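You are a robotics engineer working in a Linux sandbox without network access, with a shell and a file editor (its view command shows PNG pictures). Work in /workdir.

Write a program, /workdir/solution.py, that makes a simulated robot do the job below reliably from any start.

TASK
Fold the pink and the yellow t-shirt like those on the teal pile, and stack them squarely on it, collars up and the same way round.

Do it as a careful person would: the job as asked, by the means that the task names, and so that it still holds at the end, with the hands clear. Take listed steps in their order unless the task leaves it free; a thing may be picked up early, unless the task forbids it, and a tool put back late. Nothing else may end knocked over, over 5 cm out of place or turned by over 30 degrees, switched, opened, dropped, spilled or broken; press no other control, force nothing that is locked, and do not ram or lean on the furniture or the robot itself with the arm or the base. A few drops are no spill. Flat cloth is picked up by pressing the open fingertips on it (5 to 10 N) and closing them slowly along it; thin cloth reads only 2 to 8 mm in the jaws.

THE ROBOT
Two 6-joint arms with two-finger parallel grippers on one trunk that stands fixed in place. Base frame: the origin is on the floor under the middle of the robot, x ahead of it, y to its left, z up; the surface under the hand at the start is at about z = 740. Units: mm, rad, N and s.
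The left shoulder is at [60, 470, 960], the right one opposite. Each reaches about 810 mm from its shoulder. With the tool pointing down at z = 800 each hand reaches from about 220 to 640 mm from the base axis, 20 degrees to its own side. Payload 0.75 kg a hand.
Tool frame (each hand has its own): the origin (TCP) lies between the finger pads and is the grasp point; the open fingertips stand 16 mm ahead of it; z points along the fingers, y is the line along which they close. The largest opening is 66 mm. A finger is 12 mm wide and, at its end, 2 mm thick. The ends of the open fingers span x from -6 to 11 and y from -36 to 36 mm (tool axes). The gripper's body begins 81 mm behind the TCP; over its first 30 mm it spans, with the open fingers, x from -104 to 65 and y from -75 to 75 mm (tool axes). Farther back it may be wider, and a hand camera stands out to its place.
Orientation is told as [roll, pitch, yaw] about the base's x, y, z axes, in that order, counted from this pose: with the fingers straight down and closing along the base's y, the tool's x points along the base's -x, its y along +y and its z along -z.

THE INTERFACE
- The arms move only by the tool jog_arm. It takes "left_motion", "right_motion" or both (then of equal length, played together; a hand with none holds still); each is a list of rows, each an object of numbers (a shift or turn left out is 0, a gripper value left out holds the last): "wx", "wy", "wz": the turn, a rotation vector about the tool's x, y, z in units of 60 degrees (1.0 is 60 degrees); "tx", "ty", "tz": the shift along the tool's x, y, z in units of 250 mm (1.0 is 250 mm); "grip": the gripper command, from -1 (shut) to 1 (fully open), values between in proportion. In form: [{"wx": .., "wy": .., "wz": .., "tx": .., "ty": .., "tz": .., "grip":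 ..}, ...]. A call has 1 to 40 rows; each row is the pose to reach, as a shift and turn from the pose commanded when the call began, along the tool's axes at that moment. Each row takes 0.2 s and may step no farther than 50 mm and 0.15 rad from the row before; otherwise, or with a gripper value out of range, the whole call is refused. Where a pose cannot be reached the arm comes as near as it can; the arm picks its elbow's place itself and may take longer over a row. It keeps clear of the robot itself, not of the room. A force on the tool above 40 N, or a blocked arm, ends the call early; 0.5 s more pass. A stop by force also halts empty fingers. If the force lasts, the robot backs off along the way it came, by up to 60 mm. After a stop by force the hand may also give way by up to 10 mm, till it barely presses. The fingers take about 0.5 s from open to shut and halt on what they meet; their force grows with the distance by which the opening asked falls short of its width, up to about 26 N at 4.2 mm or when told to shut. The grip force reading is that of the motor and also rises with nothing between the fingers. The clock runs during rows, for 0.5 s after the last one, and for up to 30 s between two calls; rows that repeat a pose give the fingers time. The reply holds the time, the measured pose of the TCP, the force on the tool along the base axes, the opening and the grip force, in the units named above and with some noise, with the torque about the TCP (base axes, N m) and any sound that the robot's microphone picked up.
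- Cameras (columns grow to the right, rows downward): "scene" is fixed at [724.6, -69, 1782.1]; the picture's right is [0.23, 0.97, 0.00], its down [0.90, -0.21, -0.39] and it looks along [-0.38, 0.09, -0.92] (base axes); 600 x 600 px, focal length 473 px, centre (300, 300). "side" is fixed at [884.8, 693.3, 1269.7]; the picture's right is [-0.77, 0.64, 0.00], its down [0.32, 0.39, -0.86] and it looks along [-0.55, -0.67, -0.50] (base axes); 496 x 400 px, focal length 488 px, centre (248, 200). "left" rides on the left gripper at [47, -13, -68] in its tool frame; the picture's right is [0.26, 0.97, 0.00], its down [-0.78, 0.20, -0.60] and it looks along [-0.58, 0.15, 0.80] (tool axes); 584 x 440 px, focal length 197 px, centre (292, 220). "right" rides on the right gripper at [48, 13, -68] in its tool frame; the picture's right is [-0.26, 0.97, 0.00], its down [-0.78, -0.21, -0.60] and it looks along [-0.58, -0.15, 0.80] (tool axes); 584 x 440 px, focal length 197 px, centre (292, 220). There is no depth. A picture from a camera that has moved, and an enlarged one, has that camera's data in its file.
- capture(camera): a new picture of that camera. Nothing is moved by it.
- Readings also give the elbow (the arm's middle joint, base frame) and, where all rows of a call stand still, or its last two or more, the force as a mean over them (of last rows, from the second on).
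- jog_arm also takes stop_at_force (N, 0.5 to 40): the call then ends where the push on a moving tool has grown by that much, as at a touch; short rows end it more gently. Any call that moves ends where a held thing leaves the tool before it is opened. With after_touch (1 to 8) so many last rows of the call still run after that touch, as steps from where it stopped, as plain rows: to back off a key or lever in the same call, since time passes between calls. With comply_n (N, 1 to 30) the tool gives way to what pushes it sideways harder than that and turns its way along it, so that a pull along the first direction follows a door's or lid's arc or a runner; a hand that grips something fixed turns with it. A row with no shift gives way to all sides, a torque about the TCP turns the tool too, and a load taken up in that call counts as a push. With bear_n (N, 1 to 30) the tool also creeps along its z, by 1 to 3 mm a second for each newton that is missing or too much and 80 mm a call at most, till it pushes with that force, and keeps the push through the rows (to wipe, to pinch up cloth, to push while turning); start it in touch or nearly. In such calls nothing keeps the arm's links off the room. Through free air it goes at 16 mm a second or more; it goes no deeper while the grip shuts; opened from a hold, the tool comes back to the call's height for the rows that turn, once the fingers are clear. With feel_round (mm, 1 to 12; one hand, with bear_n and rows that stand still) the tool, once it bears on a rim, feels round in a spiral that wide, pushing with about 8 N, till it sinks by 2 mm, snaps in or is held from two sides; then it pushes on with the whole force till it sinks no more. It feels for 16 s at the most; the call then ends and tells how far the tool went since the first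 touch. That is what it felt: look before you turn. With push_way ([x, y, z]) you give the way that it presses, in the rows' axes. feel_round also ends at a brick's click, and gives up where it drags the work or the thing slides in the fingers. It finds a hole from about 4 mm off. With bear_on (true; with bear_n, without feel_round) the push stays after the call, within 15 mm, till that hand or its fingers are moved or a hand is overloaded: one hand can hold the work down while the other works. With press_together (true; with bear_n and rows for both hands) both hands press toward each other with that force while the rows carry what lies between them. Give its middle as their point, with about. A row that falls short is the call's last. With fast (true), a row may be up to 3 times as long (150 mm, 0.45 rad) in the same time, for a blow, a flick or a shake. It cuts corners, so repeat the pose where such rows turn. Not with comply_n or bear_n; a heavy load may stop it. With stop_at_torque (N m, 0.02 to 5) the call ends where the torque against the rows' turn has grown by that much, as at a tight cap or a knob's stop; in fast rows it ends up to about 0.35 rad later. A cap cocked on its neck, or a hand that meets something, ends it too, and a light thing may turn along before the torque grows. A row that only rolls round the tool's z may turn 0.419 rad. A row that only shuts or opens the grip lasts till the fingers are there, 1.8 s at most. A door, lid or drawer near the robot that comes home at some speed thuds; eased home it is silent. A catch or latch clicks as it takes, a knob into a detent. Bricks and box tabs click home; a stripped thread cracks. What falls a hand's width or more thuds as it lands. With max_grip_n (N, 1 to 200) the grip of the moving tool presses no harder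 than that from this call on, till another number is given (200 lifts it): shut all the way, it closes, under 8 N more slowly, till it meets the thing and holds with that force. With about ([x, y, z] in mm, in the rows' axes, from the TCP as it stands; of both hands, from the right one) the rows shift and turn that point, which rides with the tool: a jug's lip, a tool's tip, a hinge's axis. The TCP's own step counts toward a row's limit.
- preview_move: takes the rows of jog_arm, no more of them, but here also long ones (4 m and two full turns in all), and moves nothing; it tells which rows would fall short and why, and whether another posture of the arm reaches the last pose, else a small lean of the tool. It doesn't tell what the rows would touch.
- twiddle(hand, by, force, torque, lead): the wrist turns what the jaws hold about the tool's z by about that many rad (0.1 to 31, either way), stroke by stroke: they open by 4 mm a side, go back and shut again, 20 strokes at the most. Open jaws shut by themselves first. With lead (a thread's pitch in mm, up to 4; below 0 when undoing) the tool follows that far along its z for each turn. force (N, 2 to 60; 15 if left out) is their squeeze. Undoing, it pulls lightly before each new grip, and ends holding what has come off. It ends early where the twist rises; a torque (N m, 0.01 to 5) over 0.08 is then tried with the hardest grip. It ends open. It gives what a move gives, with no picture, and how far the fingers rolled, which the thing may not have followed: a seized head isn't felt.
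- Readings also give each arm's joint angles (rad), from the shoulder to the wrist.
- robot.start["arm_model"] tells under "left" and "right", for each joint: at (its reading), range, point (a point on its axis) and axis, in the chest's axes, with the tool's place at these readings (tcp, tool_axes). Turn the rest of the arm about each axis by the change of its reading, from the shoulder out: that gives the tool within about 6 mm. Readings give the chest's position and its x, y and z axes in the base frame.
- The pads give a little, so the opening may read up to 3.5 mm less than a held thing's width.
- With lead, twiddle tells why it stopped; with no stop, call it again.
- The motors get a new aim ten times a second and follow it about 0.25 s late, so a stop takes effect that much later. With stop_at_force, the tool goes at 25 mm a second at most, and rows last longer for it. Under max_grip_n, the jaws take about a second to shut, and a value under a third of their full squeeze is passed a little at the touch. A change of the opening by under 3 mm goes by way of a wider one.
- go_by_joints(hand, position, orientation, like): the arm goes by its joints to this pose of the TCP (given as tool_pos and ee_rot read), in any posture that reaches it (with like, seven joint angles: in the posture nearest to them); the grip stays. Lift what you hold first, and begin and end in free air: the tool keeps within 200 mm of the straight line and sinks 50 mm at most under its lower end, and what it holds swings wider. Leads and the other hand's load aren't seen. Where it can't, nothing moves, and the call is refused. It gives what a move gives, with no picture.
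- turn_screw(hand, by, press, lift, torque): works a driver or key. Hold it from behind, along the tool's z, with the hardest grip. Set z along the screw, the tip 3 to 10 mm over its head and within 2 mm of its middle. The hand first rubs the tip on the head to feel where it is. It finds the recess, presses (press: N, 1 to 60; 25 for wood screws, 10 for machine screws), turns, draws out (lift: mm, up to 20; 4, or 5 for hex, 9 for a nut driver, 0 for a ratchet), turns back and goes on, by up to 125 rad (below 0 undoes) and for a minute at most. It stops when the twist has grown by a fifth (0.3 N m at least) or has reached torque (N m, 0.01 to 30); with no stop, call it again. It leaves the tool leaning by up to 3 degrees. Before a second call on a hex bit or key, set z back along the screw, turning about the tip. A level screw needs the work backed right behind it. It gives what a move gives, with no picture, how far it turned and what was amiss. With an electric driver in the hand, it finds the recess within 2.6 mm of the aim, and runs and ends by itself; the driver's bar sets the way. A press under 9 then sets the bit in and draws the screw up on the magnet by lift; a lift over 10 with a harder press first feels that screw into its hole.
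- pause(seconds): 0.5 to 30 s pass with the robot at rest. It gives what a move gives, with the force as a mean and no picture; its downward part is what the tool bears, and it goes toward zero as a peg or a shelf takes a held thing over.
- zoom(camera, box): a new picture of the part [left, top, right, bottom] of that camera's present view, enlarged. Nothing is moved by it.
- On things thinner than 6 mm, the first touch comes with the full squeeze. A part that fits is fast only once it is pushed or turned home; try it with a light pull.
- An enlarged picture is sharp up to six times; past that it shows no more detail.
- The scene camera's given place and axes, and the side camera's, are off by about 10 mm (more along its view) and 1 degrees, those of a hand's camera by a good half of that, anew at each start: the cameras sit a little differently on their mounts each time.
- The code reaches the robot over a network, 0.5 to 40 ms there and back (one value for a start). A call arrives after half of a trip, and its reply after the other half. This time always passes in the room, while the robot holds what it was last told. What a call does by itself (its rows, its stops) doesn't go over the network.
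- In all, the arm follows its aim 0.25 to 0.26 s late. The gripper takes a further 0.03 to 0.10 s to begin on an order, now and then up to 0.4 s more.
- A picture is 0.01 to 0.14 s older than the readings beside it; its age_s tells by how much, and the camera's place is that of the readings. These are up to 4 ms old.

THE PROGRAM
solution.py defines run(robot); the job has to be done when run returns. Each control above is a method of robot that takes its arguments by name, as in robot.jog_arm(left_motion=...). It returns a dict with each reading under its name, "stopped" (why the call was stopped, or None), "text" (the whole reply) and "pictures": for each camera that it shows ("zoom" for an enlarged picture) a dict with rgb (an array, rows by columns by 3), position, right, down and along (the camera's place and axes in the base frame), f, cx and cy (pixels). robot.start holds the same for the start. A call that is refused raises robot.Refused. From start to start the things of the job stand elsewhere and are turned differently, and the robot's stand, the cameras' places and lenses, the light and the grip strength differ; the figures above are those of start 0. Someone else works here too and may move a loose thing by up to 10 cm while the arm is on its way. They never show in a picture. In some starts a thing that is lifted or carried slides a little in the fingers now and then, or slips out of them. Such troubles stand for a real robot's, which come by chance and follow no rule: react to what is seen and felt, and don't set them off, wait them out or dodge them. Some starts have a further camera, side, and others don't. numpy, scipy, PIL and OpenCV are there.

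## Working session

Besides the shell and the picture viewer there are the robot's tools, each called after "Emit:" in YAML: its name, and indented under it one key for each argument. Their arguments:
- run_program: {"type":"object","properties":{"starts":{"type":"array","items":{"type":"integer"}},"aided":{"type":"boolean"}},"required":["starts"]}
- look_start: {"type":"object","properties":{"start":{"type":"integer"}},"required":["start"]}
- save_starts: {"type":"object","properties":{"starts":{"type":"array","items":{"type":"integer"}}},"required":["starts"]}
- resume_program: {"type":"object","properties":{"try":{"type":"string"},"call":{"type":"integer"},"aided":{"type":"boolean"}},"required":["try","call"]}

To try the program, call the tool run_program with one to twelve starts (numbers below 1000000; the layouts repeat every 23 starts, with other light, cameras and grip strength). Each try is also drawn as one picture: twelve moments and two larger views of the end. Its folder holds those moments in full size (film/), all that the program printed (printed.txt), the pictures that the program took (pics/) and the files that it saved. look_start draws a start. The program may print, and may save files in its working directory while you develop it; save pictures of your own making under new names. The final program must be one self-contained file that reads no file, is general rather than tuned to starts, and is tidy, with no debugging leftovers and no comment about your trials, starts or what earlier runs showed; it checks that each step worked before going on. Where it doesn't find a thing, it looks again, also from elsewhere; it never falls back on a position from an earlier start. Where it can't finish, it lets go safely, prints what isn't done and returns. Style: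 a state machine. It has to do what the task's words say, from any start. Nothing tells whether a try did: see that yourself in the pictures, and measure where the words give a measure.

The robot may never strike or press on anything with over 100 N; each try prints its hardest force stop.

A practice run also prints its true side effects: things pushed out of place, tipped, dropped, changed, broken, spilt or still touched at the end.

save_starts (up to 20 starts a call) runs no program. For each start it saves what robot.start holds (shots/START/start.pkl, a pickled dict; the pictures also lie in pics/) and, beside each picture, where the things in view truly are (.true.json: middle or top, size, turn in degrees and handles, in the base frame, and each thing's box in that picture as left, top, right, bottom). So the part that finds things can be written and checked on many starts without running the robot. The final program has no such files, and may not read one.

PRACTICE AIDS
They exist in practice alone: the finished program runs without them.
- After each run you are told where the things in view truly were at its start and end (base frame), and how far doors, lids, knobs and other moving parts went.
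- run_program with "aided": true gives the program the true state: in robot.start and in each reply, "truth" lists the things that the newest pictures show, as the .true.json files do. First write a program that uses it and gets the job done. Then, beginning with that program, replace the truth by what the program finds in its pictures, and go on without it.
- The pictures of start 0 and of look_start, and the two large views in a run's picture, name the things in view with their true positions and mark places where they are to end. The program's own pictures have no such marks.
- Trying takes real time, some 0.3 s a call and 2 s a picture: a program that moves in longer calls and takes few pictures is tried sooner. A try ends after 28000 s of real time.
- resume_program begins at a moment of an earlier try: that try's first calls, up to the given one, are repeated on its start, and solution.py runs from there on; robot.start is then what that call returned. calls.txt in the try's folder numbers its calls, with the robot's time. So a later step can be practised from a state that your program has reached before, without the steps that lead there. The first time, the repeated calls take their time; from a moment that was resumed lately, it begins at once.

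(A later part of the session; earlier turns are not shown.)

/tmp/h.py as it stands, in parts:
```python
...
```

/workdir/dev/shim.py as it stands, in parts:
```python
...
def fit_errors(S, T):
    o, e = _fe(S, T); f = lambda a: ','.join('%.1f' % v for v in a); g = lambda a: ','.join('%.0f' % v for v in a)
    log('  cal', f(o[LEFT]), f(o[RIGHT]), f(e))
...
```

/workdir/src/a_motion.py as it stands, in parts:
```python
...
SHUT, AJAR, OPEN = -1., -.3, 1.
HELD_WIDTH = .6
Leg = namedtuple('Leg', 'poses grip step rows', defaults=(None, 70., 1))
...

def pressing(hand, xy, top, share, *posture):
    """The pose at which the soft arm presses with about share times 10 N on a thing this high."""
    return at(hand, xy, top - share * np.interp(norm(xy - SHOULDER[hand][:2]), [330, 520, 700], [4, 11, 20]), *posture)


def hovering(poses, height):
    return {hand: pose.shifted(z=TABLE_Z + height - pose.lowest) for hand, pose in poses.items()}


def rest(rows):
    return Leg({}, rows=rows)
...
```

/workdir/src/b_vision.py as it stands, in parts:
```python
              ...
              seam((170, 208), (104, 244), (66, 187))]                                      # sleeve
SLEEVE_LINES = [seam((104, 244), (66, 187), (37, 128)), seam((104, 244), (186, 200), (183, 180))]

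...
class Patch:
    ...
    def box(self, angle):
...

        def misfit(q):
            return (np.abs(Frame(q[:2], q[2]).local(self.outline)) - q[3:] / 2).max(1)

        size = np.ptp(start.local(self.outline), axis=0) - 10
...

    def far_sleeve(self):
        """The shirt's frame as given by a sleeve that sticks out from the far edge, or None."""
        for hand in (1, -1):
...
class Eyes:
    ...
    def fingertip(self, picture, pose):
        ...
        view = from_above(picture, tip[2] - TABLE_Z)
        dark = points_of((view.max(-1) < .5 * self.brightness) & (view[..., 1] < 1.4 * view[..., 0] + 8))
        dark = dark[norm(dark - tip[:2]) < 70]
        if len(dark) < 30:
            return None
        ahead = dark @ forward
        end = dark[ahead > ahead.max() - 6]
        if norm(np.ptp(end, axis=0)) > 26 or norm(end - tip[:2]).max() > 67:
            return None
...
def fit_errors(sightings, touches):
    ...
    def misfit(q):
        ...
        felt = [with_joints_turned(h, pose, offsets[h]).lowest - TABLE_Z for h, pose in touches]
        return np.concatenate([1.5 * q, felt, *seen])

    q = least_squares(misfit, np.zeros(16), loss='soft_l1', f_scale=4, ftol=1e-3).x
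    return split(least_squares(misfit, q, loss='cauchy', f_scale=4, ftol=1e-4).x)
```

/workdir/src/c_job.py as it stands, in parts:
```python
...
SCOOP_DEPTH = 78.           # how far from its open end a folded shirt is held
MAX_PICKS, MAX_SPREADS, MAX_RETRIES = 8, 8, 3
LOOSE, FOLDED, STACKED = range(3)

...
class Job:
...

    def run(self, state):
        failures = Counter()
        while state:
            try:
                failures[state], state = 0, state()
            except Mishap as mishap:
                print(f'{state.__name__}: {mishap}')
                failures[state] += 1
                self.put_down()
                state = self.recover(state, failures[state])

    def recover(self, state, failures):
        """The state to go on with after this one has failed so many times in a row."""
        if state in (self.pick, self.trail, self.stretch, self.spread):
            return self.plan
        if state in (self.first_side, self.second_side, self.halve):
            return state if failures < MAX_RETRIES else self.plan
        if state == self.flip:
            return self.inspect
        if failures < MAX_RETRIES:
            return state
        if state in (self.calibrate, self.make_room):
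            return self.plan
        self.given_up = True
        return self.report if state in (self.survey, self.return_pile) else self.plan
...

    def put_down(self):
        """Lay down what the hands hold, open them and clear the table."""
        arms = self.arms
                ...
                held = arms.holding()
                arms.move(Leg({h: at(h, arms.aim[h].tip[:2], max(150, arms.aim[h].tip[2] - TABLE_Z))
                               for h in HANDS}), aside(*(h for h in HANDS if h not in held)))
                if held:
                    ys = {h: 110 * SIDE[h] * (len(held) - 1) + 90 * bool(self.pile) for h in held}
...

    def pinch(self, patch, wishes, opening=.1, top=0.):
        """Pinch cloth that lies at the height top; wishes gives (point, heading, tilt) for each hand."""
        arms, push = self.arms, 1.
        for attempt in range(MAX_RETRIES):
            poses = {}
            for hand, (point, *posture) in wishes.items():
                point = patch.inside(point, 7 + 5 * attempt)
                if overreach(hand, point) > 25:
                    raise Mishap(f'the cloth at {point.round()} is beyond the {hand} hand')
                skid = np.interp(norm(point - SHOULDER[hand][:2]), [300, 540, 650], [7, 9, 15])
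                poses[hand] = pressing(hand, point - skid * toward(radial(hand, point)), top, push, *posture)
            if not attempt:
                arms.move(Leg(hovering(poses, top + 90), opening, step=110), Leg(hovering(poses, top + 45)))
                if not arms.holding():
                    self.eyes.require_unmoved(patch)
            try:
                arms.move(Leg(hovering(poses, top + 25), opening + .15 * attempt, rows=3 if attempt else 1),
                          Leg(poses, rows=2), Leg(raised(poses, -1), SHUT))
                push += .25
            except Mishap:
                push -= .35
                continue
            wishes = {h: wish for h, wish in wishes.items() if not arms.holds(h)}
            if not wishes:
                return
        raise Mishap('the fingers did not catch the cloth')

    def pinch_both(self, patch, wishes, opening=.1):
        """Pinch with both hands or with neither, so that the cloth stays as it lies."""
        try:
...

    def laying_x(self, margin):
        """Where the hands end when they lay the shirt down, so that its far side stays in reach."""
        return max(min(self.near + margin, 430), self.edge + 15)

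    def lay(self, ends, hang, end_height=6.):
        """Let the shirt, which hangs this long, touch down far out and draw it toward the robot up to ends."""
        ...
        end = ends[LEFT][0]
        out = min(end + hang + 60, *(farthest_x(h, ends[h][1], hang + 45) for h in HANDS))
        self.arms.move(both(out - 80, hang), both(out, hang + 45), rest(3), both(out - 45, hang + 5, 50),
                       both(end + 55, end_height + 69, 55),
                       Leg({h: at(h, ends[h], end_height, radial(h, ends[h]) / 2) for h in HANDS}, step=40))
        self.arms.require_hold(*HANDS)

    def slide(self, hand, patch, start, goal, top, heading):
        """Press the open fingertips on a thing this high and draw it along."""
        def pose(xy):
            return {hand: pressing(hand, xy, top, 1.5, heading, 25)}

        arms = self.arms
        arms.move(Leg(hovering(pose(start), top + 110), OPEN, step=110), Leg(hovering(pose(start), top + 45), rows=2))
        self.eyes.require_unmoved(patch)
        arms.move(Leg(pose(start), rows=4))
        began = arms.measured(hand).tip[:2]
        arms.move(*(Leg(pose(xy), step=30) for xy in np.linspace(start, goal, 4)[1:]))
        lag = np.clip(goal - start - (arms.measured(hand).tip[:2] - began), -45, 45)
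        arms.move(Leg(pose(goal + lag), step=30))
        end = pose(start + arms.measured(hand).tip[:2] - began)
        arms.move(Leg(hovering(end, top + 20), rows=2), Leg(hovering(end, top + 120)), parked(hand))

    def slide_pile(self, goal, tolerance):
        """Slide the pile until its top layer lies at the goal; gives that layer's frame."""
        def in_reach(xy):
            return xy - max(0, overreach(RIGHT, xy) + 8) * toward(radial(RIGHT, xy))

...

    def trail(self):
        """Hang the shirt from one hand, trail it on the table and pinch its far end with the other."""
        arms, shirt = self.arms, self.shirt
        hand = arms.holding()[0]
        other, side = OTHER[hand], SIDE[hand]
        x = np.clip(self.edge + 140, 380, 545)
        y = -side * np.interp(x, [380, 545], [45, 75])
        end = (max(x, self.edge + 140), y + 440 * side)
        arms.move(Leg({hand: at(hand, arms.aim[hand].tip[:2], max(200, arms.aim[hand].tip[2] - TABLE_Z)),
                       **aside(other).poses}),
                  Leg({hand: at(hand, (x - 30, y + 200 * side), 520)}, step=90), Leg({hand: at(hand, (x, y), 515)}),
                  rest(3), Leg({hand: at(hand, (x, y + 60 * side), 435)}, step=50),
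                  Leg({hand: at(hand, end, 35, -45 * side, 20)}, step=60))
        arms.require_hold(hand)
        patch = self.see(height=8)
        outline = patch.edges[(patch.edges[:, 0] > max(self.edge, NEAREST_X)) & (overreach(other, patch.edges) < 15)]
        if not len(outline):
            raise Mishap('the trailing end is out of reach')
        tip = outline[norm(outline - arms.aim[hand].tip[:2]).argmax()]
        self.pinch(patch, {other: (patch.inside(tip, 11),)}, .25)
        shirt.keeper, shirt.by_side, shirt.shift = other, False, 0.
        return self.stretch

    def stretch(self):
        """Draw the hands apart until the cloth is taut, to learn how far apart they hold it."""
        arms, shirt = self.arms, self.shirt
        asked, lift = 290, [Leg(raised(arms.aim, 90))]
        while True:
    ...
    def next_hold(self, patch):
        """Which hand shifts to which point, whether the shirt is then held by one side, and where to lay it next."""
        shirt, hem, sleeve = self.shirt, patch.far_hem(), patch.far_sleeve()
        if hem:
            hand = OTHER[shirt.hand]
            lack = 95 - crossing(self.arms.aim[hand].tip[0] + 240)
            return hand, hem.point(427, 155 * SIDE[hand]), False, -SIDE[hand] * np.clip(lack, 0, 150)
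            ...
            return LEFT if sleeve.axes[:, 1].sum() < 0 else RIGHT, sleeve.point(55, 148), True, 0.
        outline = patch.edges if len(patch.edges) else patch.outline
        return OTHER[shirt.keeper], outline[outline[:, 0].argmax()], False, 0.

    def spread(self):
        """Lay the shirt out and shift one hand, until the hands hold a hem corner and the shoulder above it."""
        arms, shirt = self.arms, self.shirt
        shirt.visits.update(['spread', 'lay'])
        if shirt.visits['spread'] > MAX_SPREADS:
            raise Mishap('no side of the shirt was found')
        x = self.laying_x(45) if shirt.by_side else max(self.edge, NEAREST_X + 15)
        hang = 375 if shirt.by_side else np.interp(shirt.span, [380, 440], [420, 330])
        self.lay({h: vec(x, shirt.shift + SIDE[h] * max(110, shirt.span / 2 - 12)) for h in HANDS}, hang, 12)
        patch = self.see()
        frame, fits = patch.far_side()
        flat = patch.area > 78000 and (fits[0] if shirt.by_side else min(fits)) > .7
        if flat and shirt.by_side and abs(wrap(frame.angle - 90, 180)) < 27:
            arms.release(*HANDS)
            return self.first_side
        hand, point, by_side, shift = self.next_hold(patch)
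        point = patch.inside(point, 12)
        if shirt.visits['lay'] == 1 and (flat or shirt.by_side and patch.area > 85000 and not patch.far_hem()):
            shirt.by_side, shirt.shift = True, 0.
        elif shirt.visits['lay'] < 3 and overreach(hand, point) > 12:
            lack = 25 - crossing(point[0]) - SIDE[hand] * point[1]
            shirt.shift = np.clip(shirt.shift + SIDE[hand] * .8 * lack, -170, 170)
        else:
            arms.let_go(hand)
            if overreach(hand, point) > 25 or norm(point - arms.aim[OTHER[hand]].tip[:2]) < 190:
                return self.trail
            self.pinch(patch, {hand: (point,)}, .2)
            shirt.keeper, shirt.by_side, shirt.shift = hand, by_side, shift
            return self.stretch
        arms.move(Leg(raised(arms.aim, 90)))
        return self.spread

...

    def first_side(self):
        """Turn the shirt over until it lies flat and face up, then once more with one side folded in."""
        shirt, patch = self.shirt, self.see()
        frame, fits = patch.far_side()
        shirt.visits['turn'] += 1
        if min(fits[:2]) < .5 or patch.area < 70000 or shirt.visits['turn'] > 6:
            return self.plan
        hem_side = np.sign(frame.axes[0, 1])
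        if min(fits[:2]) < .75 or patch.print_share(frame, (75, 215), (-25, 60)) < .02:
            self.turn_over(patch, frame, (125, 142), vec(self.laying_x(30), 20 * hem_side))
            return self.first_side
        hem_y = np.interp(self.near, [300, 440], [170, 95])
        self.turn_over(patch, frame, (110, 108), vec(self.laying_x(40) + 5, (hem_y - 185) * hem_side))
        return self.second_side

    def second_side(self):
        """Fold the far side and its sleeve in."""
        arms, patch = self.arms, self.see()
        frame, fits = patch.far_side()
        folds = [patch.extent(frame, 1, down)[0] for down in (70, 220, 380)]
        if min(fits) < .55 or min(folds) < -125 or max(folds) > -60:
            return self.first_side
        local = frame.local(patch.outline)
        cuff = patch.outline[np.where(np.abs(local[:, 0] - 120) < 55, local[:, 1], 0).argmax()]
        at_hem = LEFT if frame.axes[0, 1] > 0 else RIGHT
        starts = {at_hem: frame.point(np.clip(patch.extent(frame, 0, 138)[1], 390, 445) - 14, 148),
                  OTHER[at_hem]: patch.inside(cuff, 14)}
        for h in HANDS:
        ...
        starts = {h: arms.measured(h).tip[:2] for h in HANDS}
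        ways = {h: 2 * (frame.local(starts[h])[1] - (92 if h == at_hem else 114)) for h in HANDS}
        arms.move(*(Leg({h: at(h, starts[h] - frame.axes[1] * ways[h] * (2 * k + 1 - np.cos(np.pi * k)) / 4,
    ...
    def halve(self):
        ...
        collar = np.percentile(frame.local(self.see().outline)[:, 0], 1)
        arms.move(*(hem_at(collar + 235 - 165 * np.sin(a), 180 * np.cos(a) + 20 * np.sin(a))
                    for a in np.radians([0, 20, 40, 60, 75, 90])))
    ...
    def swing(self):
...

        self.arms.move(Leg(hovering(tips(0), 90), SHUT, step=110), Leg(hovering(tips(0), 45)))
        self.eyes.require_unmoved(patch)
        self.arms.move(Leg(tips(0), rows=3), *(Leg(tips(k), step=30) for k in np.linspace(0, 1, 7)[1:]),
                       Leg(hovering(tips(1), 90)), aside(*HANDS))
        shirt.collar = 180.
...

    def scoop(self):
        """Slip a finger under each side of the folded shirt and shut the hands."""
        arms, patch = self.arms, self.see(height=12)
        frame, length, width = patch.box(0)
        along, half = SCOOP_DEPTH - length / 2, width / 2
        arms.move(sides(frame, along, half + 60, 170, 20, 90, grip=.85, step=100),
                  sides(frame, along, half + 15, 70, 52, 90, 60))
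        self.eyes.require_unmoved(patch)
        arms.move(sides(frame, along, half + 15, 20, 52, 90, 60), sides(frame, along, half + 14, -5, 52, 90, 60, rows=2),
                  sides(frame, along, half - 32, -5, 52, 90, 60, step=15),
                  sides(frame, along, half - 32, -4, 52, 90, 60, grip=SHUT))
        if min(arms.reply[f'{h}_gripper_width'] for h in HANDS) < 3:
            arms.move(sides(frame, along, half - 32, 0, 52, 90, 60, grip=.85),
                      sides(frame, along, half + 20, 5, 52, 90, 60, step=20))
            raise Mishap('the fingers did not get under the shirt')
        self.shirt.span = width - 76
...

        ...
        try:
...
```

View /workdir/view/t.png

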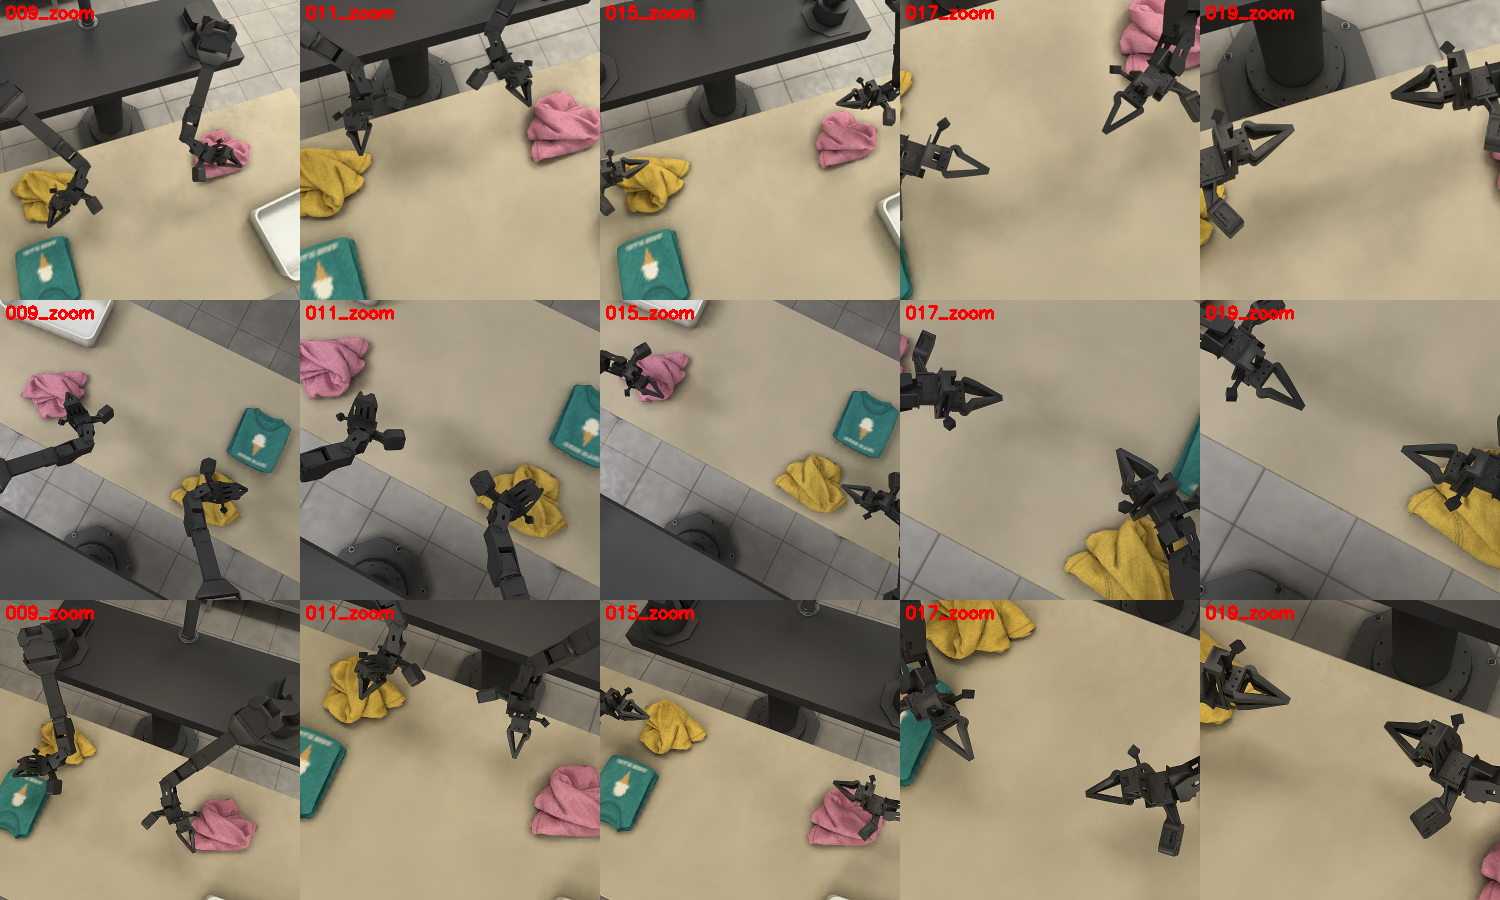

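```bash
cd /workdir
cat runs/057_start101/pics/011_zoom.json | head -c 600; echo; sed -n 8,12p runs/057_start101/calls.txt | cut -c1-200; grep -A1 "STATE second_side" runs/057*/log.txt | grep fit | cut -c15-
```

```text
{"position": [693.2, -92.0, 1762.6], "right": [0.314, 0.9494, 0.0], "down": [0.879, -0.2906, -0.3781], "along": [-0.359, 0.1187, -0.9258], "f": 716.8, "cx": 285.9, "cy": 181.2, "age_s": 0.091}
8 5.7 s jog_arm
9 5.7 s zoom
10 6.9 s jog_arm
11 6.9 s zoom
12 8.6 s jog_arm
100/log.txt-  fit [366.  31.] -87 100/91/85 A107 p0.00 -79 -81 -87
93/log.txt-  fit [435.  13.] -93 99/99/81 A112 p0.00 -105 -95 -99
94/log.txt-  fit [430.  40.] -70 100/89/27 A113 p0.00 -55 -101 -153
95/log.txt-  fit [517. -96.] 86 99/100/2 A95 p0.00 -60 -70 -88
97/log.txt-  fit [417.  27.] -91 100/84/75 A110 p0.00 -91 -91 -88
99/log.txt-  fit [458.  43.] -93 100/75/90 A107 p0.00 -83 -78 -81
```

```bash
cd /workdir && cat > dev/f.sh <<'E'
#!/bin/bash
sed -E 's/ +/ /g; s/\. / /g; s/\.\]/]/g; s/\[ /[/g; s/array//g; s/\(\[.stopped.*//' | cut -c1-${1:-125}
E
chmod +x dev/f.sh; sed -n '/STATE first_side call 95/,/STATE second/p' runs/057_start94/log.txt | dev/f.sh;  sed -n '/STATE halve/,/STATE swing/p' runs/057_start97/log.txt | dev/f.sh; grep -c clings runs/057*/log.txt | tr '\n' ' '; sed -n '/STATE fetch_pile/,/STATE plan/p;/STATE return_pile/,$p' runs/057_start93/log.txt | dev/f.sh | sed -E 's/l:[^r]*r:/r:/'
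```

```text
STATE first_side call 95 t 110.3
 fit [426 -11] -93 99/97/100 A118 p0.25 -122 -108 -109
 pinch {'left': ([546., 163]), 'right': ([522., -227])}
 mv#98 t112.2 l:[537 173 43] e[0 5 -2] Fz1 w35.5 r:[512 -237 44] e[-2 -5 -1] Fz2 w36.0 
 mv#100 t113.6 l:[543 165 2] e[6 -3 16] Fz16 w2.5 r:[518 -230 2] e[4 2 14] Fz14 w0.0 
 mv#101 t115.8 l:[543 164 2] e[6 -3 16] Fz14 w2.5 r:[518 -222 2] e[4 8 17] Fz16 w1.4 
 mv#102 t116.5 l:[535 170 29] e[-2 2 -16] Fz-6 w2.5 r:[511 -226 34] e[-2 4 -12] Fz-5 w1.4 
 mv#103 t121.7 l:[343 207 8] e[6 1 2] Fz3 w2.5 r:[342 -171 14] e[5 5 8] Fz3 w1.3 
 mv#104 t123.9 l:[337 211 98] e[-0 5 -9] Fz-5 w0.0 r:[336 -177 100] e[-1 -2 -8] Fz-6 w0.1 
 mv#105 t125.0 l:[333 477 232] e[4 -3 -13] Fz-6 w0.0 r:[329 -475 232] e[-1 4 -13] Fz-5 w0.1 
STATE second_side call 105 t 125.0
STATE halve call 124 t 154.6
 box [417 10] 269 406x163 ext [424 174]
 pinch {'left': ([354., -176]), 'right': ([478., -182])}
 mv#127 t156.9 l:[350 -168 43] e[0 -0 -8] Fz5 w42.8 r:[469 -182 55] e[-5 -2 6] Fz4 w42.9 
 mv#129 t158.8 l:[365 -176 10] e[15 -8 24] Fz16 w2.7 r:[474 -172 7] e[0 8 14] Fz14 w7.7 
 mv#130 t160.8 l:[367 -198 218] e[7 1 -19] Fz-2 w2.3 r:[469 -187 225] e[-5 2 -10] Fz-6 w7.1 
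 mv#133 t163.9 l:[366 -3 31] e[3 -3 5] Fz4 w2.3 r:[478 8 27] e[0 -3 3] Fz5 w7.1 
 mv#134 t166.2 l:[361 4 114] e[-2 3 -13] Fz-6 w0.0 r:[476 6 110] e[-2 -5 -16] Fz-6 w0.0 
 mv#135 t167.8 l:[326 474 242] e[-4 -6 -4] Fz-3 w0.0 r:[328 -479 246] e[-2 0 1] Fz-0 w0.0 
STATE swing call 135 t 167.8
runs/057_start100/log.txt:0 runs/057_start101/log.txt:0 runs/057_start102/log.txt:0 runs/057_start103/log.txt:0 runs/057_start92/log.txt:0 runs/057_start93/log.txt:0 runs/057_start94/log.txt:0 runs/057_start95/log.txt:0 runs/057_start96/log.txt:0 runs/057_start97/log.txt:0 runs/057_start98/log.txt:0 runs/057_start99/log.txt:0 STATE fetch_pile call 160 t 206.2
 mv#161 t207.9 r:[200 -763 282] e[-0 -4 -13] Fz-4 w0.0 
 pile [690 -342] 0.4
 pile [690 -342] 0.4
 mv#166 t210.9 r:[695 -338 99] e[-2 2 8] Fz4 w65.9 
 mv#168 t212.4 r:[703 -336 41] e[5 3 21] Fz12 w65.8 
 mv#169 t215.3 r:[438 -183 41] e[11 -2 8] Fz2 w65.9 
 mv#170 t216.1 r:[432 -179 41] e[10 -3 8] Fz2 w65.9 
 mv#171 t218.7 r:[195 -756 284] e[-6 3 -11] Fz-3 w65.9 
 pile [429 -182] -7.5
STATE plan call 173 t 218.7
STATE return_pile call 195 t 241.4
 mv#196 t242.7 r:[202 -760 288] e[2 -0 -7] Fz-4 w60.8 
 pile [428 -182] -7.4
 mv#199 t245.2 r:[437 -179 98] e[1 1 7] Fz3 w66.3 
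 mv#201 t246.6 r:[440 -177 42] e[4 2 10] Fz4 w66.3 
 mv#202 t249.8 r:[711 -325 41] e[3 20 22] Fz14 w65.3 
 mv#203 t250.6 r:[714 -331 42] e[5 32 22] Fz10 w65.3 
 mv#204 t253.4 r:[197 -760 294] e[-3 -1 -1] Fz-3 w65.9 
 pile [694 -343] -8.1
STATE plan call 206 t 253.4
STATE report call 206 t 253.4
not done: the pink shirt is not stacked
END 253.4
```

```bash
cd /workdir && cat >> dev/pin.py <<'E'
if os.environ.get('A'):
    for st in os.environ['A'].split():
        for h in 'lr': print(st,h,' '.join('%s:d%.0f,w%.1f'%(r[0].strip('t'),r[5],r[10]) for r in R if r[1]==st and r[2]==h))
E
A="first_side second_side halve" python3 dev/pin.py runs/057* | tail -6
```

```text
first_side l 100:d-7,w2.5 100:d-6,w2.7 93:d-2,w1.9 94:d-8,w2.4 94:d-8,w2.5 94:d-6,w2.4 94:d-12,w1.8 94:d-9,w2.3 94:d-13,w2.0 95:d-6,w1.8 95:d-4,w2.2 95:d-8,w2.0 95:d-10,w2.0 95:d-9,w2.2 95:d-6,w2.8 97:d-6,w2.1 97:d-3,w2.6 99:d-4,w2.3 99:d-6,w2.3
first_side r 100:d-6,w0.0 100:d-2,w2.7 93:d-6,w3.0 94:d-6,w0.0 94:d-10,w0.0 94:d6,w2.4 94:d-6,w1.7 94:d-2,w2.1 94:d-3,w2.3 95:d-10,w2.5 95:d-14,w2.0 95:d-6,w2.7 95:d-14,w2.1 95:d-13,w2.0 95:d-10,w2.3 97:d-6,w2.1 97:d-4,w2.7 99:d-4,w2.4 99:d-6,w2.9
second_side l 100:d-3,w2.7 93:d-4,w2.6 97:d-2,w3.6 99:d3,w3.8
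second_side r 100:d-4,w1.6 93:d-4,w1.8 97:d2,w2.5 99:d-2,w2.7
halve l 100:d10,w3.4 93:d14,w3.5 97:d8,w2.7 99:d12,w3.6
halve r 100:d2,w7.6 93:d-2,w3.9 97:d2,w7.7 99:d-4,w4.7
```

```bash
cd /workdir && sed -n '/^@guard/,$p' runs/038*/solution.py | tail -22; rm -f view/t.png; python3 dev/tile.py 330 4 runs/057_start{97,99,100,93}/pics/1{37,35,38,55}_zoom.png 2>/dev/null || python3 dev/tile.py 330 4 runs/057_start97/pics/137_zoom.png runs/057_start99/pics/135_zoom.png runs/057_start100/pics/138_zoom.png runs/057_start93/pics/155_zoom.png
```

```text
@guard
def run(robot):
    b=Bot(robot); b.tone=table_tone(b.cap('scene')); name='yellow'
    L=lambda y,z,g=None,**k:{'left':(*pose('left',(420,y,TZ+z),-75,35),g),**k}
    R=lambda y,z,g=None,**k:{'right':(*pose('right',(420,y,TZ+z),75,45),g),**k}
    b.go({**L(110,110,1),**R(45,110,1)},{**L(100,20),**R(45,0),'step':30},tag='take'); b.zoom_at('side',V(430,100,800),400)
    b.go(L(200,18,step=25),tag='take'); b.zoom_at('side',V(430,100,800),400)
    b.go(L(270,18,step=25),L(290,80),R(45,90),tag='take'); b.zoom_at('side',V(430,100,800),400)
    b.go({h: at(h, 330, SH[h][1], 1000)[h] for h in HANDS}); look(b,name)[ WARN:0@0.009] global loadsave.cpp:275 findDecoder imread_('runs/057_start97/pics/137_zoom.png'): can't open/read file: check file path/integrity
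Traceback (most recent call last):
  File "/workdir/dev/tile.py", line 17, in <module>
    tile(sys.argv[3:],'/workdir/view/t.png',int(sys.argv[1]),int(sys.argv[2]))
    ~~~~^^^^^^^^^^^^^^^^^^^^^^^^^^^^^^^^^^^^^^^^^^^^^^^^^^^^^^^^^^^^^^^^^^^^^^
  File "/workdir/dev/tile.py", line 6, in tile
    s=w/max(im.shape[:2]); im=cv2.resize(im,None,fx=s,fy=s,interpolation=cv2.INTER_AREA if s<1 else cv2.INTER_CUBIC)
            ^^^^^^^^
AttributeError: 'NoneType' object has no attribute 'shape'
```

View /workdir/view/t.png

```text
The path /workdir/view/t.png does not exist. Please provide a valid path.
```

```bash
cd /workdir && cat > /tmp/e1.py <<'E'
import sys; sys.path.insert(0,'/workdir/dev')
from ed import *
# ---- vision
sub('b','''        dark = points_of((view.max(-1) < .5 * self.brightness) & (view[..., 1] < 1.4 * view[..., 0] + 8))
        dark = dark[norm(dark - tip[:2]) < 70]
        if len(dark) < 30:
            return None
''','''        black = (view.max(-1) < .5 * self.brightness) & (np.ptp(view, axis=-1) < .25 * view.max(-1) + 4)
        around = cv2.circle(np.zeros(black.shape, np.uint8), [int(i) for i in cells(tip[:2])[::-1]], 35, 1, -1)
        parts, count = ndimage.label(black & (around > 0))
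        if not count:
            return None
        dark = points_of(parts == 1 + np.bincount(parts.ravel())[1:].argmax())
''')
sub('b','if norm(np.ptp(end, axis=0)) > 26 or','if len(dark) < 100 or norm(np.ptp(end, axis=0)) > 26 or')
sub('b','''    def misfit(q):
        offsets, error = split(q)
''','''    def misfit(q, tolerance):
        offsets, error = split(q)
''')
sub('b','''        return np.concatenate([1.5 * q, felt, *seen])

    q = least_squares(misfit, np.zeros(16), loss='soft_l1', f_scale=4, ftol=1e-3).x
    return split(least_squares(misfit, q, loss='cauchy', f_scale=4, ftol=1e-4).x)
''','''        misses = [vec(1.5 * miss) for miss in felt] + seen
        return np.concatenate([1.5 * q, *(miss / (1 + (norm(miss) / tolerance) ** 2) ** .4 for miss in misses)])

    q = np.zeros(16)
    for tolerance in 12, 4:
        q = least_squares(misfit, q, args=(tolerance,), ftol=1e-3).x
    return split(q)
''')
sub('b','''SLEEVE_LINES =''','''CORNER_LINES = [seam((427, 0), (427, 155), (272, 157))]
SLEEVE_LINES =''')
fn('b','inside','''
    def inside(self, point, depth, jaw=vec(0, 0)):
        """The point nearest to the given one that lies this deep in the cloth, as do those at jaw to either side."""
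        room = np.min([self.depth[cells(self.points + k * jaw)] + 10 * abs(k) for k in (-1, 0, 1)], axis=0)
        deep = self.points[room >= min(depth, room.max())]
        return deep[norm(deep - point).argmin()]
''')
sub('b','''    def far_sleeve(self):
''','''    def far_corner(self):
        """The place of a hem corner that points away from the robot, or None."""
        frame, fits = self.find(CORNER_LINES, (427, 140), 1, np.arange(-78, -11, 3))
        corner = frame.point(427, 155)
        return corner if fits[0] > .9 and corner[0] > self.outline[:, 0].max() - 25 else None

    def far_sleeve(self):
''')
# ---- motion
fn('a','pressing','''
def pressing(hand, xy, top, share, *posture):
    """The pose at which the soft arm presses with about share times 10 N on a thing this high, without skidding."""
    radius = norm(xy - SHOULDER[hand][:2])
    back, down = (share * np.interp(radius, [330, 520, 700], way) for way in ([4, 6, 15], [4, 10, 19]))
    return at(hand, xy - back * toward(radial(hand, xy)), top - down, *posture)
''')
# ---- job
sub('c','MAX_PICKS, MAX_SPREADS, MAX_RETRIES = 8, 8, 3','MAX_PICKS, MAX_SPREADS, MAX_RETRIES = 8, 11, 3')
fn('c','run','''
    def run(self, state):
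        failures = Counter()
        while state:
            try:
                failures[state], state = 0, state()
            except Mishap as mishap:
                print(f'{state.__name__}: {mishap}')
                failures[state] += 1
                state = self.recover(state, failures[state])
''')
sub('c','''        if state in (self.pick, self.trail, self.stretch, self.spread):
            return self.plan
''','''        shaking_out = state in (self.pick, self.trail, self.stretch, self.spread)
        if shaking_out and len(self.arms.holding()) == 1 and self.shirt.visits['trail'] < MAX_RETRIES:
            return self.trail
        self.put_down()
        if shaking_out:
            return self.plan
''')
sub('c','''                arms.move(Leg({h: at(h, arms.aim[h].tip[:2], max(150, arms.aim[h].tip[2] - TABLE_Z))
                               for h in HANDS}), aside(*(h for h in HANDS if h not in held)))
''','''                self.lift_hands(held)
''')
sub('c','''    def put_down(self):
''','''    def lift_hands(self, held):
        """Raise both hands; those that hold nothing open first and then go aside."""
        aim, empty = self.arms.aim, [h for h in HANDS if h not in held]
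        self.arms.move(Leg({h: aim[h].shifted(z=3) for h in empty}, 0., rows=3),
                       Leg({h: at(h, aim[h].tip[:2], max(180, aim[h].tip[2] - TABLE_Z)) for h in HANDS}), aside(*empty))

    def put_down(self):
''')
fn('c','pinch','''
    def pinch(self, patch, wishes, opening=.1, top=0.):
        """Pinch cloth that lies at the height top; wishes gives (point, heading, tilt) for each hand."""
        arms, push = self.arms, 1.
        for attempt in range(MAX_RETRIES):
            grip, touching, poses = opening + .15 * attempt, {}, {}
            for hand, (point, *posture) in wishes.items():
                jaw = at(hand, point, top, *posture).axes[:2, 1] * 16.5 * (grip + 1)
                point = patch.inside(point, 8 + 3 * attempt, jaw)
                if overreach(hand, point) > 25:
                    raise Mishap(f'the cloth at {point.round()} is beyond the {hand} hand')
                touching[hand], poses[hand] = (pressing(hand, point, top, share, *posture) for share in (.1, push))
            if not attempt:
                arms.move(Leg(raised(touching, 90), grip, step=110), Leg(raised(touching, 45)))
                if not arms.holding():
                    self.eyes.require_unmoved(patch)
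            reopen = [Leg({h: arms.aim[h].shifted(z=12) for h in wishes}, grip, rows=2)] if attempt else []
            try:
                arms.move(*reopen, Leg(raised(touching, 22)), Leg(touching), Leg(poses), Leg(raised(poses, -1), SHUT))
                push += .1
            except Mishap:
                push -= .2
                continue
            least = TWO_LAYERS if attempt < MAX_RETRIES - 1 else HELD_WIDTH
            wishes = {h: wish for h, wish in wishes.items() if arms.reply[f'{h}_gripper_width'] < least}
            if not wishes:
                return
        raise Mishap('the fingers did not catch the cloth')
''')
sub('a','HELD_WIDTH = .6','HELD_WIDTH, TWO_LAYERS = .6, 1.5')
sub('a','''def hovering(poses, height):
    return {hand: pose.shifted(z=TABLE_Z + height - pose.lowest) for hand, pose in poses.items()}


''','')
fn('c','laying_x','''
    def laying_x(self, margin):
        """Where the hands end when they lay the shirt down, so that its far side stays in reach."""
        return self.near + margin - np.interp(self.near, [350, 420], [0, 35])
''')
sub('c','''        out = min(end + hang + 60, *(farthest_x(h, ends[h][1], hang + 45) for h in HANDS))
        self.arms.move(both(out - 80, hang), both(out, hang + 45), rest(3), both(out - 45, hang + 5, 50),
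                       both(end + 55, end_height + 69, 55),
''','''        out = min(end + hang + 60, *(farthest_x(h, ends[h][1], hang + 30) for h in HANDS))
        self.arms.move(both(out - 80, hang + 20), both(out, hang + 50), rest(3), both(out, hang + 20),
                       both(end + 55, end_height + 65, 55),
''')
fn('c','slide','''
    def slide(self, hand, patch, start, goal, top, heading):
        """Press the open fingertips on a thing this high and draw it along."""
        def above(xy, height, **leg):
            return Leg(raised({hand: at(hand, xy, top, heading, 25)}, height), OPEN, **leg)

        def on(xy, **leg):
            return Leg({hand: pressing(hand, xy, top - 8, 1, heading, 25)}, step=30, **leg)

        arms = self.arms
        arms.move(above(start, 110, step=110), above(start, 45, rows=2))
        self.eyes.require_unmoved(patch)
        arms.move(above(start, 0, rows=2), on(start, rows=2))
        began = arms.measured(hand).tip[:2]
        arms.move(*map(on, np.linspace(start, goal, 4)[1:]))
        arms.move(on(goal + np.clip(goal - start - (arms.measured(hand).tip[:2] - began), -45, 45)))
        end = arms.measured(hand).tip[:2]
        arms.move(above(end, 20, rows=2), above(end, 120), parked(hand))
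''')
fn('c','trail','''
    def trail(self):
        """Hang the shirt from one hand, trail it on the table and pinch its far end with the other."""
        arms, shirt = self.arms, self.shirt
        shirt.visits['trail'] += 1
        if not arms.holding() or shirt.visits['trail'] > MAX_RETRIES:
            raise Mishap('no good hold was found')
        hand = arms.holding()[0]
        other, side = OTHER[hand], SIDE[hand]
        x, y = np.clip(self.edge + 130, 370, 545), -110 * side
        way, height = (np.interp(x, [450, 545], [570, 530]), 35) if hand == shirt.hand else (470, 100)
        self.lift_hands([hand])
        arms.move(Leg({hand: at(hand, (x - 30, y + 250 * side), 530)}, step=90), Leg({hand: at(hand, (x, y), 525)}),
                  rest(4), Leg({hand: at(hand, (x, y + 70 * side), 445)}, step=50),
                  Leg({hand: at(hand, (max(x, self.edge + 130), y + way * side), height, -45 * side, 20)}, step=60))
        arms.require_hold(hand)
        patch = self.see(height=8)
        outline = patch.edges[(patch.edges[:, 0] > max(self.edge, NEAREST_X)) & (overreach(other, patch.edges) < 15)]
        if not len(outline):
            raise Mishap('the trailing end is out of reach')
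        self.pinch(patch, {other: (outline[norm(outline - arms.aim[hand].tip[:2]).argmax()],)}, .15)
        shirt.keeper, shirt.by_side, shirt.shift = other, False, 0.
        return self.stretch
''')
sub('c','asked, lift = 290, [','asked, lift = 335 if shirt.by_side else 300, [')
sub('c','''        outline = patch.edges if len(patch.edges) else patch.outline
''','''        corner = patch.far_corner()
        if corner is not None and shirt.span > 440:
            return min(HANDS, key=lambda h: norm(corner - aim[h].tip[:2]) - 40 * (h == shirt.keeper)), corner, True, 0.
        outline = patch.edges if len(patch.edges) else patch.outline
''')
sub('c','shirt, hem, sleeve = self.shirt, patch','shirt, aim, hem, sleeve = self.shirt, self.arms.aim, patch')
sub('c','crossing(self.arms.aim[hand].tip[0] + 240)','crossing(aim[hand].tip[0] + 240)')
fn('c','spread','''
    def spread(self):
        """Lay the shirt out and shift one hand, until it lies open with a side seam toward the robot."""
        arms, shirt = self.arms, self.shirt
        shirt.visits.update(['spread', 'lay'])
        if shirt.visits['spread'] > MAX_SPREADS:
            raise Mishap('no side of the shirt was found')
        hang = 370 if shirt.by_side else np.interp(shirt.span, [380, 440], [420, 330])
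        self.lay({h: vec(self.laying_x(25), shirt.shift + SIDE[h] * max(110, shirt.span / 2 - 11)) for h in HANDS},
                 hang, 12)
        patch = self.see()
        frame, fits = patch.far_side()
        flat = fits[0] > .8 and fits[1] > .6 and abs(wrap(frame.angle - 90, 180)) < 27
        if patch.area > 72000 and (flat or shirt.by_side and (patch.far_sleeve() or patch.area > 95000)):
            arms.release(*HANDS)
            return self.first_side
        hand, point, by_side, shift = self.next_hold(patch)
        point = patch.inside(point, 14)
        lack = 25 - crossing(point[0]) - SIDE[hand] * point[1]
        nearer = np.clip(shirt.shift + SIDE[hand] * .8 * lack, -170, 170)
        if overreach(hand, point) > 12 and shirt.visits['lay'] < 3 and abs(nearer - shirt.shift) > 20:
            shirt.shift = nearer
            arms.move(Leg(raised(arms.aim, 90)))
            return self.spread
        arms.let_go(hand)
        if overreach(hand, point) > 25 or norm(point - arms.aim[OTHER[hand]].tip[:2]) < 190:
            return self.trail
        self.pinch(patch, {hand: (point,)})
        shirt.keeper, shirt.by_side, shirt.shift = hand, by_side, shift
        return self.stretch
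''')
fn('c','turn_over','''
    def pinch_far_side(self, patch, points, opening):
        points = dict(zip(HANDS, sorted(points, key=lambda point: -point[1])))
        self.pinch_both(patch, {h: (points[h], radial(h, points[h]) / 3) for h in HANDS}, opening)
''')
fn('c','first_side','''
    def first_side(self):
        """Turn the shirt over until it lies flat and face up, then once more with one side folded in."""
        arms, shirt, patch = self.arms, self.shirt, self.see()
        (frame, fits), sleeve = patch.far_side(), patch.far_sleeve()
        shirt.visits['turn'] += 1
        flat = min(fits[:2]) > .75 and (fits[2] > .6 or shirt.visits['turn'] > 2) and patch.area > 100000
        if flat and patch.print_share(frame, (75, 215), (-25, 60)) > .02:
            shoulder = frame.point(np.clip(patch.extent(frame, 0, 108)[0], 15, 70) + 14, 108)
            hem = frame.point(np.clip(patch.extent(frame, 0, 106)[1], 390, 445) - 14, 106)
            self.pinch_far_side(patch, (shoulder, hem), .15)
            span = norm(arms.measured(LEFT).tip - arms.measured(RIGHT).tip)
            y = (np.interp(self.near, [300, 440], [165, 95]) - 185) * np.sign(frame.axes[0, 1])
            arms.move(Leg(raised(arms.aim, 60)))
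            arms.require_hold(*HANDS)
            self.lay({h: vec(self.laying_x(45), y + SIDE[h] * (span / 2 - 3)) for h in HANDS}, 350)
            arms.release(*HANDS)
            return self.second_side
        if min(fits[:2]) < .6:
            frame = sleeve
        if frame is None or patch.area < 65000 or shirt.visits['turn'] > 6:
            return self.plan
        shoulder = (sleeve if sleeve and sleeve.hand == frame.hand else frame).point(50, 132)
        self.pinch_far_side(patch, (shoulder, patch.outline[frame.local(patch.outline).sum(1).argmax()]), .1)
        shirt.by_side, shirt.shift = True, 20 * np.sign(frame.axes[0, 1])
        return self.stretch
''')
sub('c','if min(fits) < .55 or min(folds) < -125 or max(folds) > -60:','if min(fits[:2]) < .6 or min(folds) < -125 or max(folds) > -58 or np.ptp(folds) > 35:')
sub('c','(92 if h == at_hem else 114)','(94 if h == at_hem else 124)')
sub('c','''        ways = {h: 2 * (frame.local(starts[h])[1] - (94 if h == at_hem else 124)) for h in HANDS}''','''        ways = {h: np.interp(frame.local(starts[h])[1], [120, 140, 250], [60, 100, 245]) for h in HANDS}''')
sub('c','hem_at(collar + 235 - 165 * np.sin(a),','hem_at(collar + 250 - 152 * np.sin(a),')
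sub('c','''        arms.require_hold(*HANDS)
        arms.release(*HANDS)
        return self.swing
''','''        arms.require_hold(*HANDS)
        arms.release(*HANDS)
        return self.smooth

    def smooth(self):
        """Hold the fold down with one hand and stroke the hem flat with the other."""
        frame, length, _ = self.see(height=12).box(self.shirt.collar)
        hand = LEFT if frame.axes[0, 1] > 0 else RIGHT
        other, side = OTHER[hand], SIDE[hand]

        def stroking(along, across, height):
            return {hand: at(hand, frame.point(along - length / 2, across), height, -75 * side, 35)}

        for across in STROKES:
            holding = {other: at(other, frame.point(22 - length / 2, across / 2), 0, 75 * side, 45)}
            self.arms.move(Leg({**raised(holding, 90), **stroking(110, across, 100)}, OPEN, step=110),
                           Leg({**holding, **stroking(90, across, 22)}, step=30),
                           Leg(stroking(length + 35, across, 18), step=25),
                           Leg({**raised(holding, 90), **stroking(length + 55, across, 100)}))
        self.arms.move(aside(*HANDS))
        return self.swing
''')
sub('c','LOOSE, FOLDED','STROKES = (0,)\nLOOSE, FOLDED')
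sub('c','''        if state in (self.calibrate, self.make_room):
            return self.plan
''','''        if state in (self.calibrate, self.make_room):
            return self.plan
''')
sub('c','''        if state == self.flip:
            return self.inspect
''','''        if state in (self.smooth, self.flip):
            return self.swing if state == self.smooth else self.inspect
''')
sub('c','Leg(hovering(tips(0), 90), SHUT, step=110), Leg(hovering(tips(0), 45))','Leg(raised(tips(0), 100), SHUT, step=110), Leg(raised(tips(0), 55))')
sub('c','Leg(hovering(tips(1), 90))','Leg(raised(tips(1), 100))')
fn('c','scoop','''
    def scoop(self):
        """Slip a finger under each side of the folded shirt and shut the hands."""
        arms, patch = self.arms, self.see(height=12)
        frame, length, width = patch.box(0)
        along, half = SCOOP_DEPTH - length / 2, width / 2
        outside = max(half, *np.abs(patch.extent(frame, 1, along, 14))) + 13
        arms.move(sides(frame, along, outside + 45, 170, 20, 90, grip=.85, step=100),
                  sides(frame, along, outside, 70, 52, 90, 60))
        self.eyes.require_unmoved(patch)
        arms.move(sides(frame, along, outside, 20, 52, 90, 60), sides(frame, along, outside, -6, 52, 90, 60, rows=3))
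        held_up = {h: arms.measured(h).tcp[2] - arms.aim[h].tcp[2] + GRAZE for h in HANDS}

        def grazing(across):
            return {h: pose.shifted(z=held_up[h]) for h, pose in sides(frame, along, across, -6, 52, 90, 60).poses.items()}

        try:
            arms.move(Leg(grazing(outside)), Leg(grazing(half - 34), step=10), Leg(grazing(half - 33), SHUT))
            if min(arms.reply[f'{h}_gripper_width'] for h in HANDS) < 3:
                raise Mishap('the fingers did not get under the shirt')
        except Mishap:
            arms.move(Leg(raised(arms.aim, 3), .85), Leg(raised(grazing(outside + 10), 8), step=20))
            raise
        self.shirt.span = width - 76
        return self.flip
''')
sub('c','LOOSE, FOLDED','GRAZE = 0.\nLOOSE, FOLDED')
E
python3 /tmp/e1.py; python3 - <<'E'
s=open('/workdir/dev/shim.py').read()
s=s.replace("    o, e = _fe(S, T); f =","    pickle.dump(([(h, tuple(q), {k: v for k, v in p.items() if k != 'rgb'}, u) for h, q, p, u in S], [(h, tuple(q)) for h, q in T]), open('cal.pkl', 'wb'))\n    o, e = _fe(S, T); f =")
s+='''
def side(job, P, size=420):
    r = job.arms.robot
    if 'side' not in G:
        try: G['side'] = r.capture(camera='side')['pictures']['side']
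        except Exception: G['side'] = None
    p = G['side']
    if p is None: return
    u, v = pixel(p, vec(*P)); H, W = p['rgb'].shape[:2]; k = min(size / 2 * p['f'] / norm(vec(*P) - p['position']), H / 2); u = np.clip(u, k, W - k); v = np.clip(v, k, H - k)
    im = r.zoom(camera='side', box=[int(u - k), int(v - k), int(u + k), int(v + k)])['pictures']['zoom']['rgb']; G['k'] += 1
    cv2.imwrite(f"v{G['k']:02d}_{r.n}_side{G['state']}.jpg", cv2.resize(im[..., ::-1], (340, 340), interpolation=cv2.INTER_AREA))
'''
open('/workdir/dev/shim.py','w').write(s)
E
cat > dev/h1.py <<'E'
def STOP(job,name):
    global STROKES,GRAZE
    if name=='make_room' and not G.get('rev'):
        k=int(abs(job.eyes.error[0])*1000); G['rev']=True; STROKES=((0,),(-42,42))[k//2%2]; GRAZE=(0,-2)[k//4%2]; log('  var',len(STROKES),GRAZE)
        if k%2: job.shirts.reverse()
    if name=='plan': del job.shirts[1:]
    if name=='flip': side(job,(*job.ready_place,780))
    if name=='inspect': side(job,(*job.pile.origin,790),330)
    return job.arms.robot.t>(150 if name=='pick' else 200 if name in('trail','stretch') else 300)
E
dev/b.sh < dev/h_smoke.py && python3 dev/fake.py 1 && I=STATE dev/l.sh /tmp/fake | cut -c1-700; grep -A12 Traceback /tmp/fake/log.txt; dev/b.sh < /tmp/h.py && python3 dev/fake.py 3 && I='STATE|scoop' dev/l.sh /tmp/fake | cut -c1-400;  grep -A12 Traceback /tmp/fake/log.txt; cp /tmp/h.py dev/h_end.py; dev/b.sh < dev/h1.py;  python3 dev/fake.py 3; grep -A12 Traceback /tmp/fake/log.txt
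cat > /tmp/t.py <<'E'
exec(open('/workdir/dev/off.py').read())
import json,re
for d in sorted(glob.glob('/workdir/runs/057*')):
    e,*_=load(sorted(glob.glob(d+'/v*.pkl'))[0]); x=pickle.load(open(d+'/state.pkl','rb'))[1]['job']['free'][0]; H=pickle.load(open(d+'/state.pkl','rb'))[-1]; out=[]
    for f,(o,a,hd,roll) in zip(sorted(glob.glob(d+'/pics/*zoom.png'))[2:7],[(620,320,45,-90),(x+70,215,5,-90),(x+40,300,-90,90),(690,110,-55,90),(x+20,75,-95,90)]):
        p={k:np.array(v) for k,v in json.load(open(f[:-3]+'json')).items()}; p['rgb']=cv2.imread(f)[...,::-1]
        for h in HANDS:
            q=at(h,(o,a*SIDE[h]),170,hd*SIDE[h],80,roll*SIDE[h]).shifted(z=-6); u=e.fingertip(p,q)
            out.append('-' if u is None else '%.0f'%(norm(pixel(remounted(p,H['eyes']['error']),with_joints_turned(h,q,H['offsets'][h]).tip)-u)*900/p['f']))
    print(d[-3:],*out)
E
python3 /tmp/t.py
```

```text
/tmp/fake: SURVEY 0/0s;PLAN 6/1s;PICK 6/1s;TRAIL 8/5s;STRETCH 12/16s;SPREAD 17/23s span 537;STRETCH 21/32s;SPREAD 26/38s span 537;STRETCH 30/47s;SPREAD 35/53s span 572;STRETCH 39/62s;SPREAD 44/69s span 537;STRETCH 48/77s;SPREAD 53/84s span 537;STRETCH 57/93s;SPREAD 62/99s span 572;FIRST_SIDE 65/107s;STRETCH 67/110s;SPREAD 72/116s span 572;FIRST_SIDE 75/123s;STRETCH 77/126s;SPREAD 82/133s span 572;STRETCH 86/142s;SPREAD 91/148s span 572;STRETCH 95/157s;SPREAD 100/164s span 537;STRETCH 104/173s;SPREAD 109/179s span 572;STRETCH 113/188s;SPREAD 118/194s span 572;PLAN 122/202s;PICK 122/202s;TRAIL 126/204s;TRAIL 130/212s;TRAIL 134/220s;PLAN 142/237s;PICK 142/237s;TRAIL 146/240s;TRAIL 150/248s;TRAI
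/tmp/fake: SURVEY 0/0s;FETCH_PILE 6/1s;SET_ASIDE 49/42s;SWING 57/50s;PLAN 62/57s;BRING 62/57s;SWING 70/67s;SCOOP 72/67s;FLIP 79/84s;INSPECT 82/95s;PLAN 84/95s;BRING 84/95s;SWING 92/103s;SCOOP 94/103s;FLIP 100/112s;INSPECT 103/123s;PLAN 105/123s;RETURN_PILE 105/123s;RETURN_PILE 147/175s;RETURN_PILE 189/228s;REPORT 231/281s;
100 - - 1 4 5 5 1 6 3 3
101 5 101 4 75 5 13 3 7 1 29
102 - - - 3 2 4 12 10 1 6
103 3 - 1 2 3 3 5 3 2 2
t92 3 3 1 3 6 2 7 6 5 4
t93 2 3 8 4 6 3 6 6 4 4
t94 4 11 4 5 3 8 2 5 5 4
t95 2 7 0 0 5 1 8 4 2 3
t96 2 58 1 44 2 1 6 7 3 5
t97 4 - 3 3 7 7 5 6 4 3
t98 - 28 6 - 2 3 2 9 6 4
t99 3 8 1 12 3 4 2 13 1 3
```

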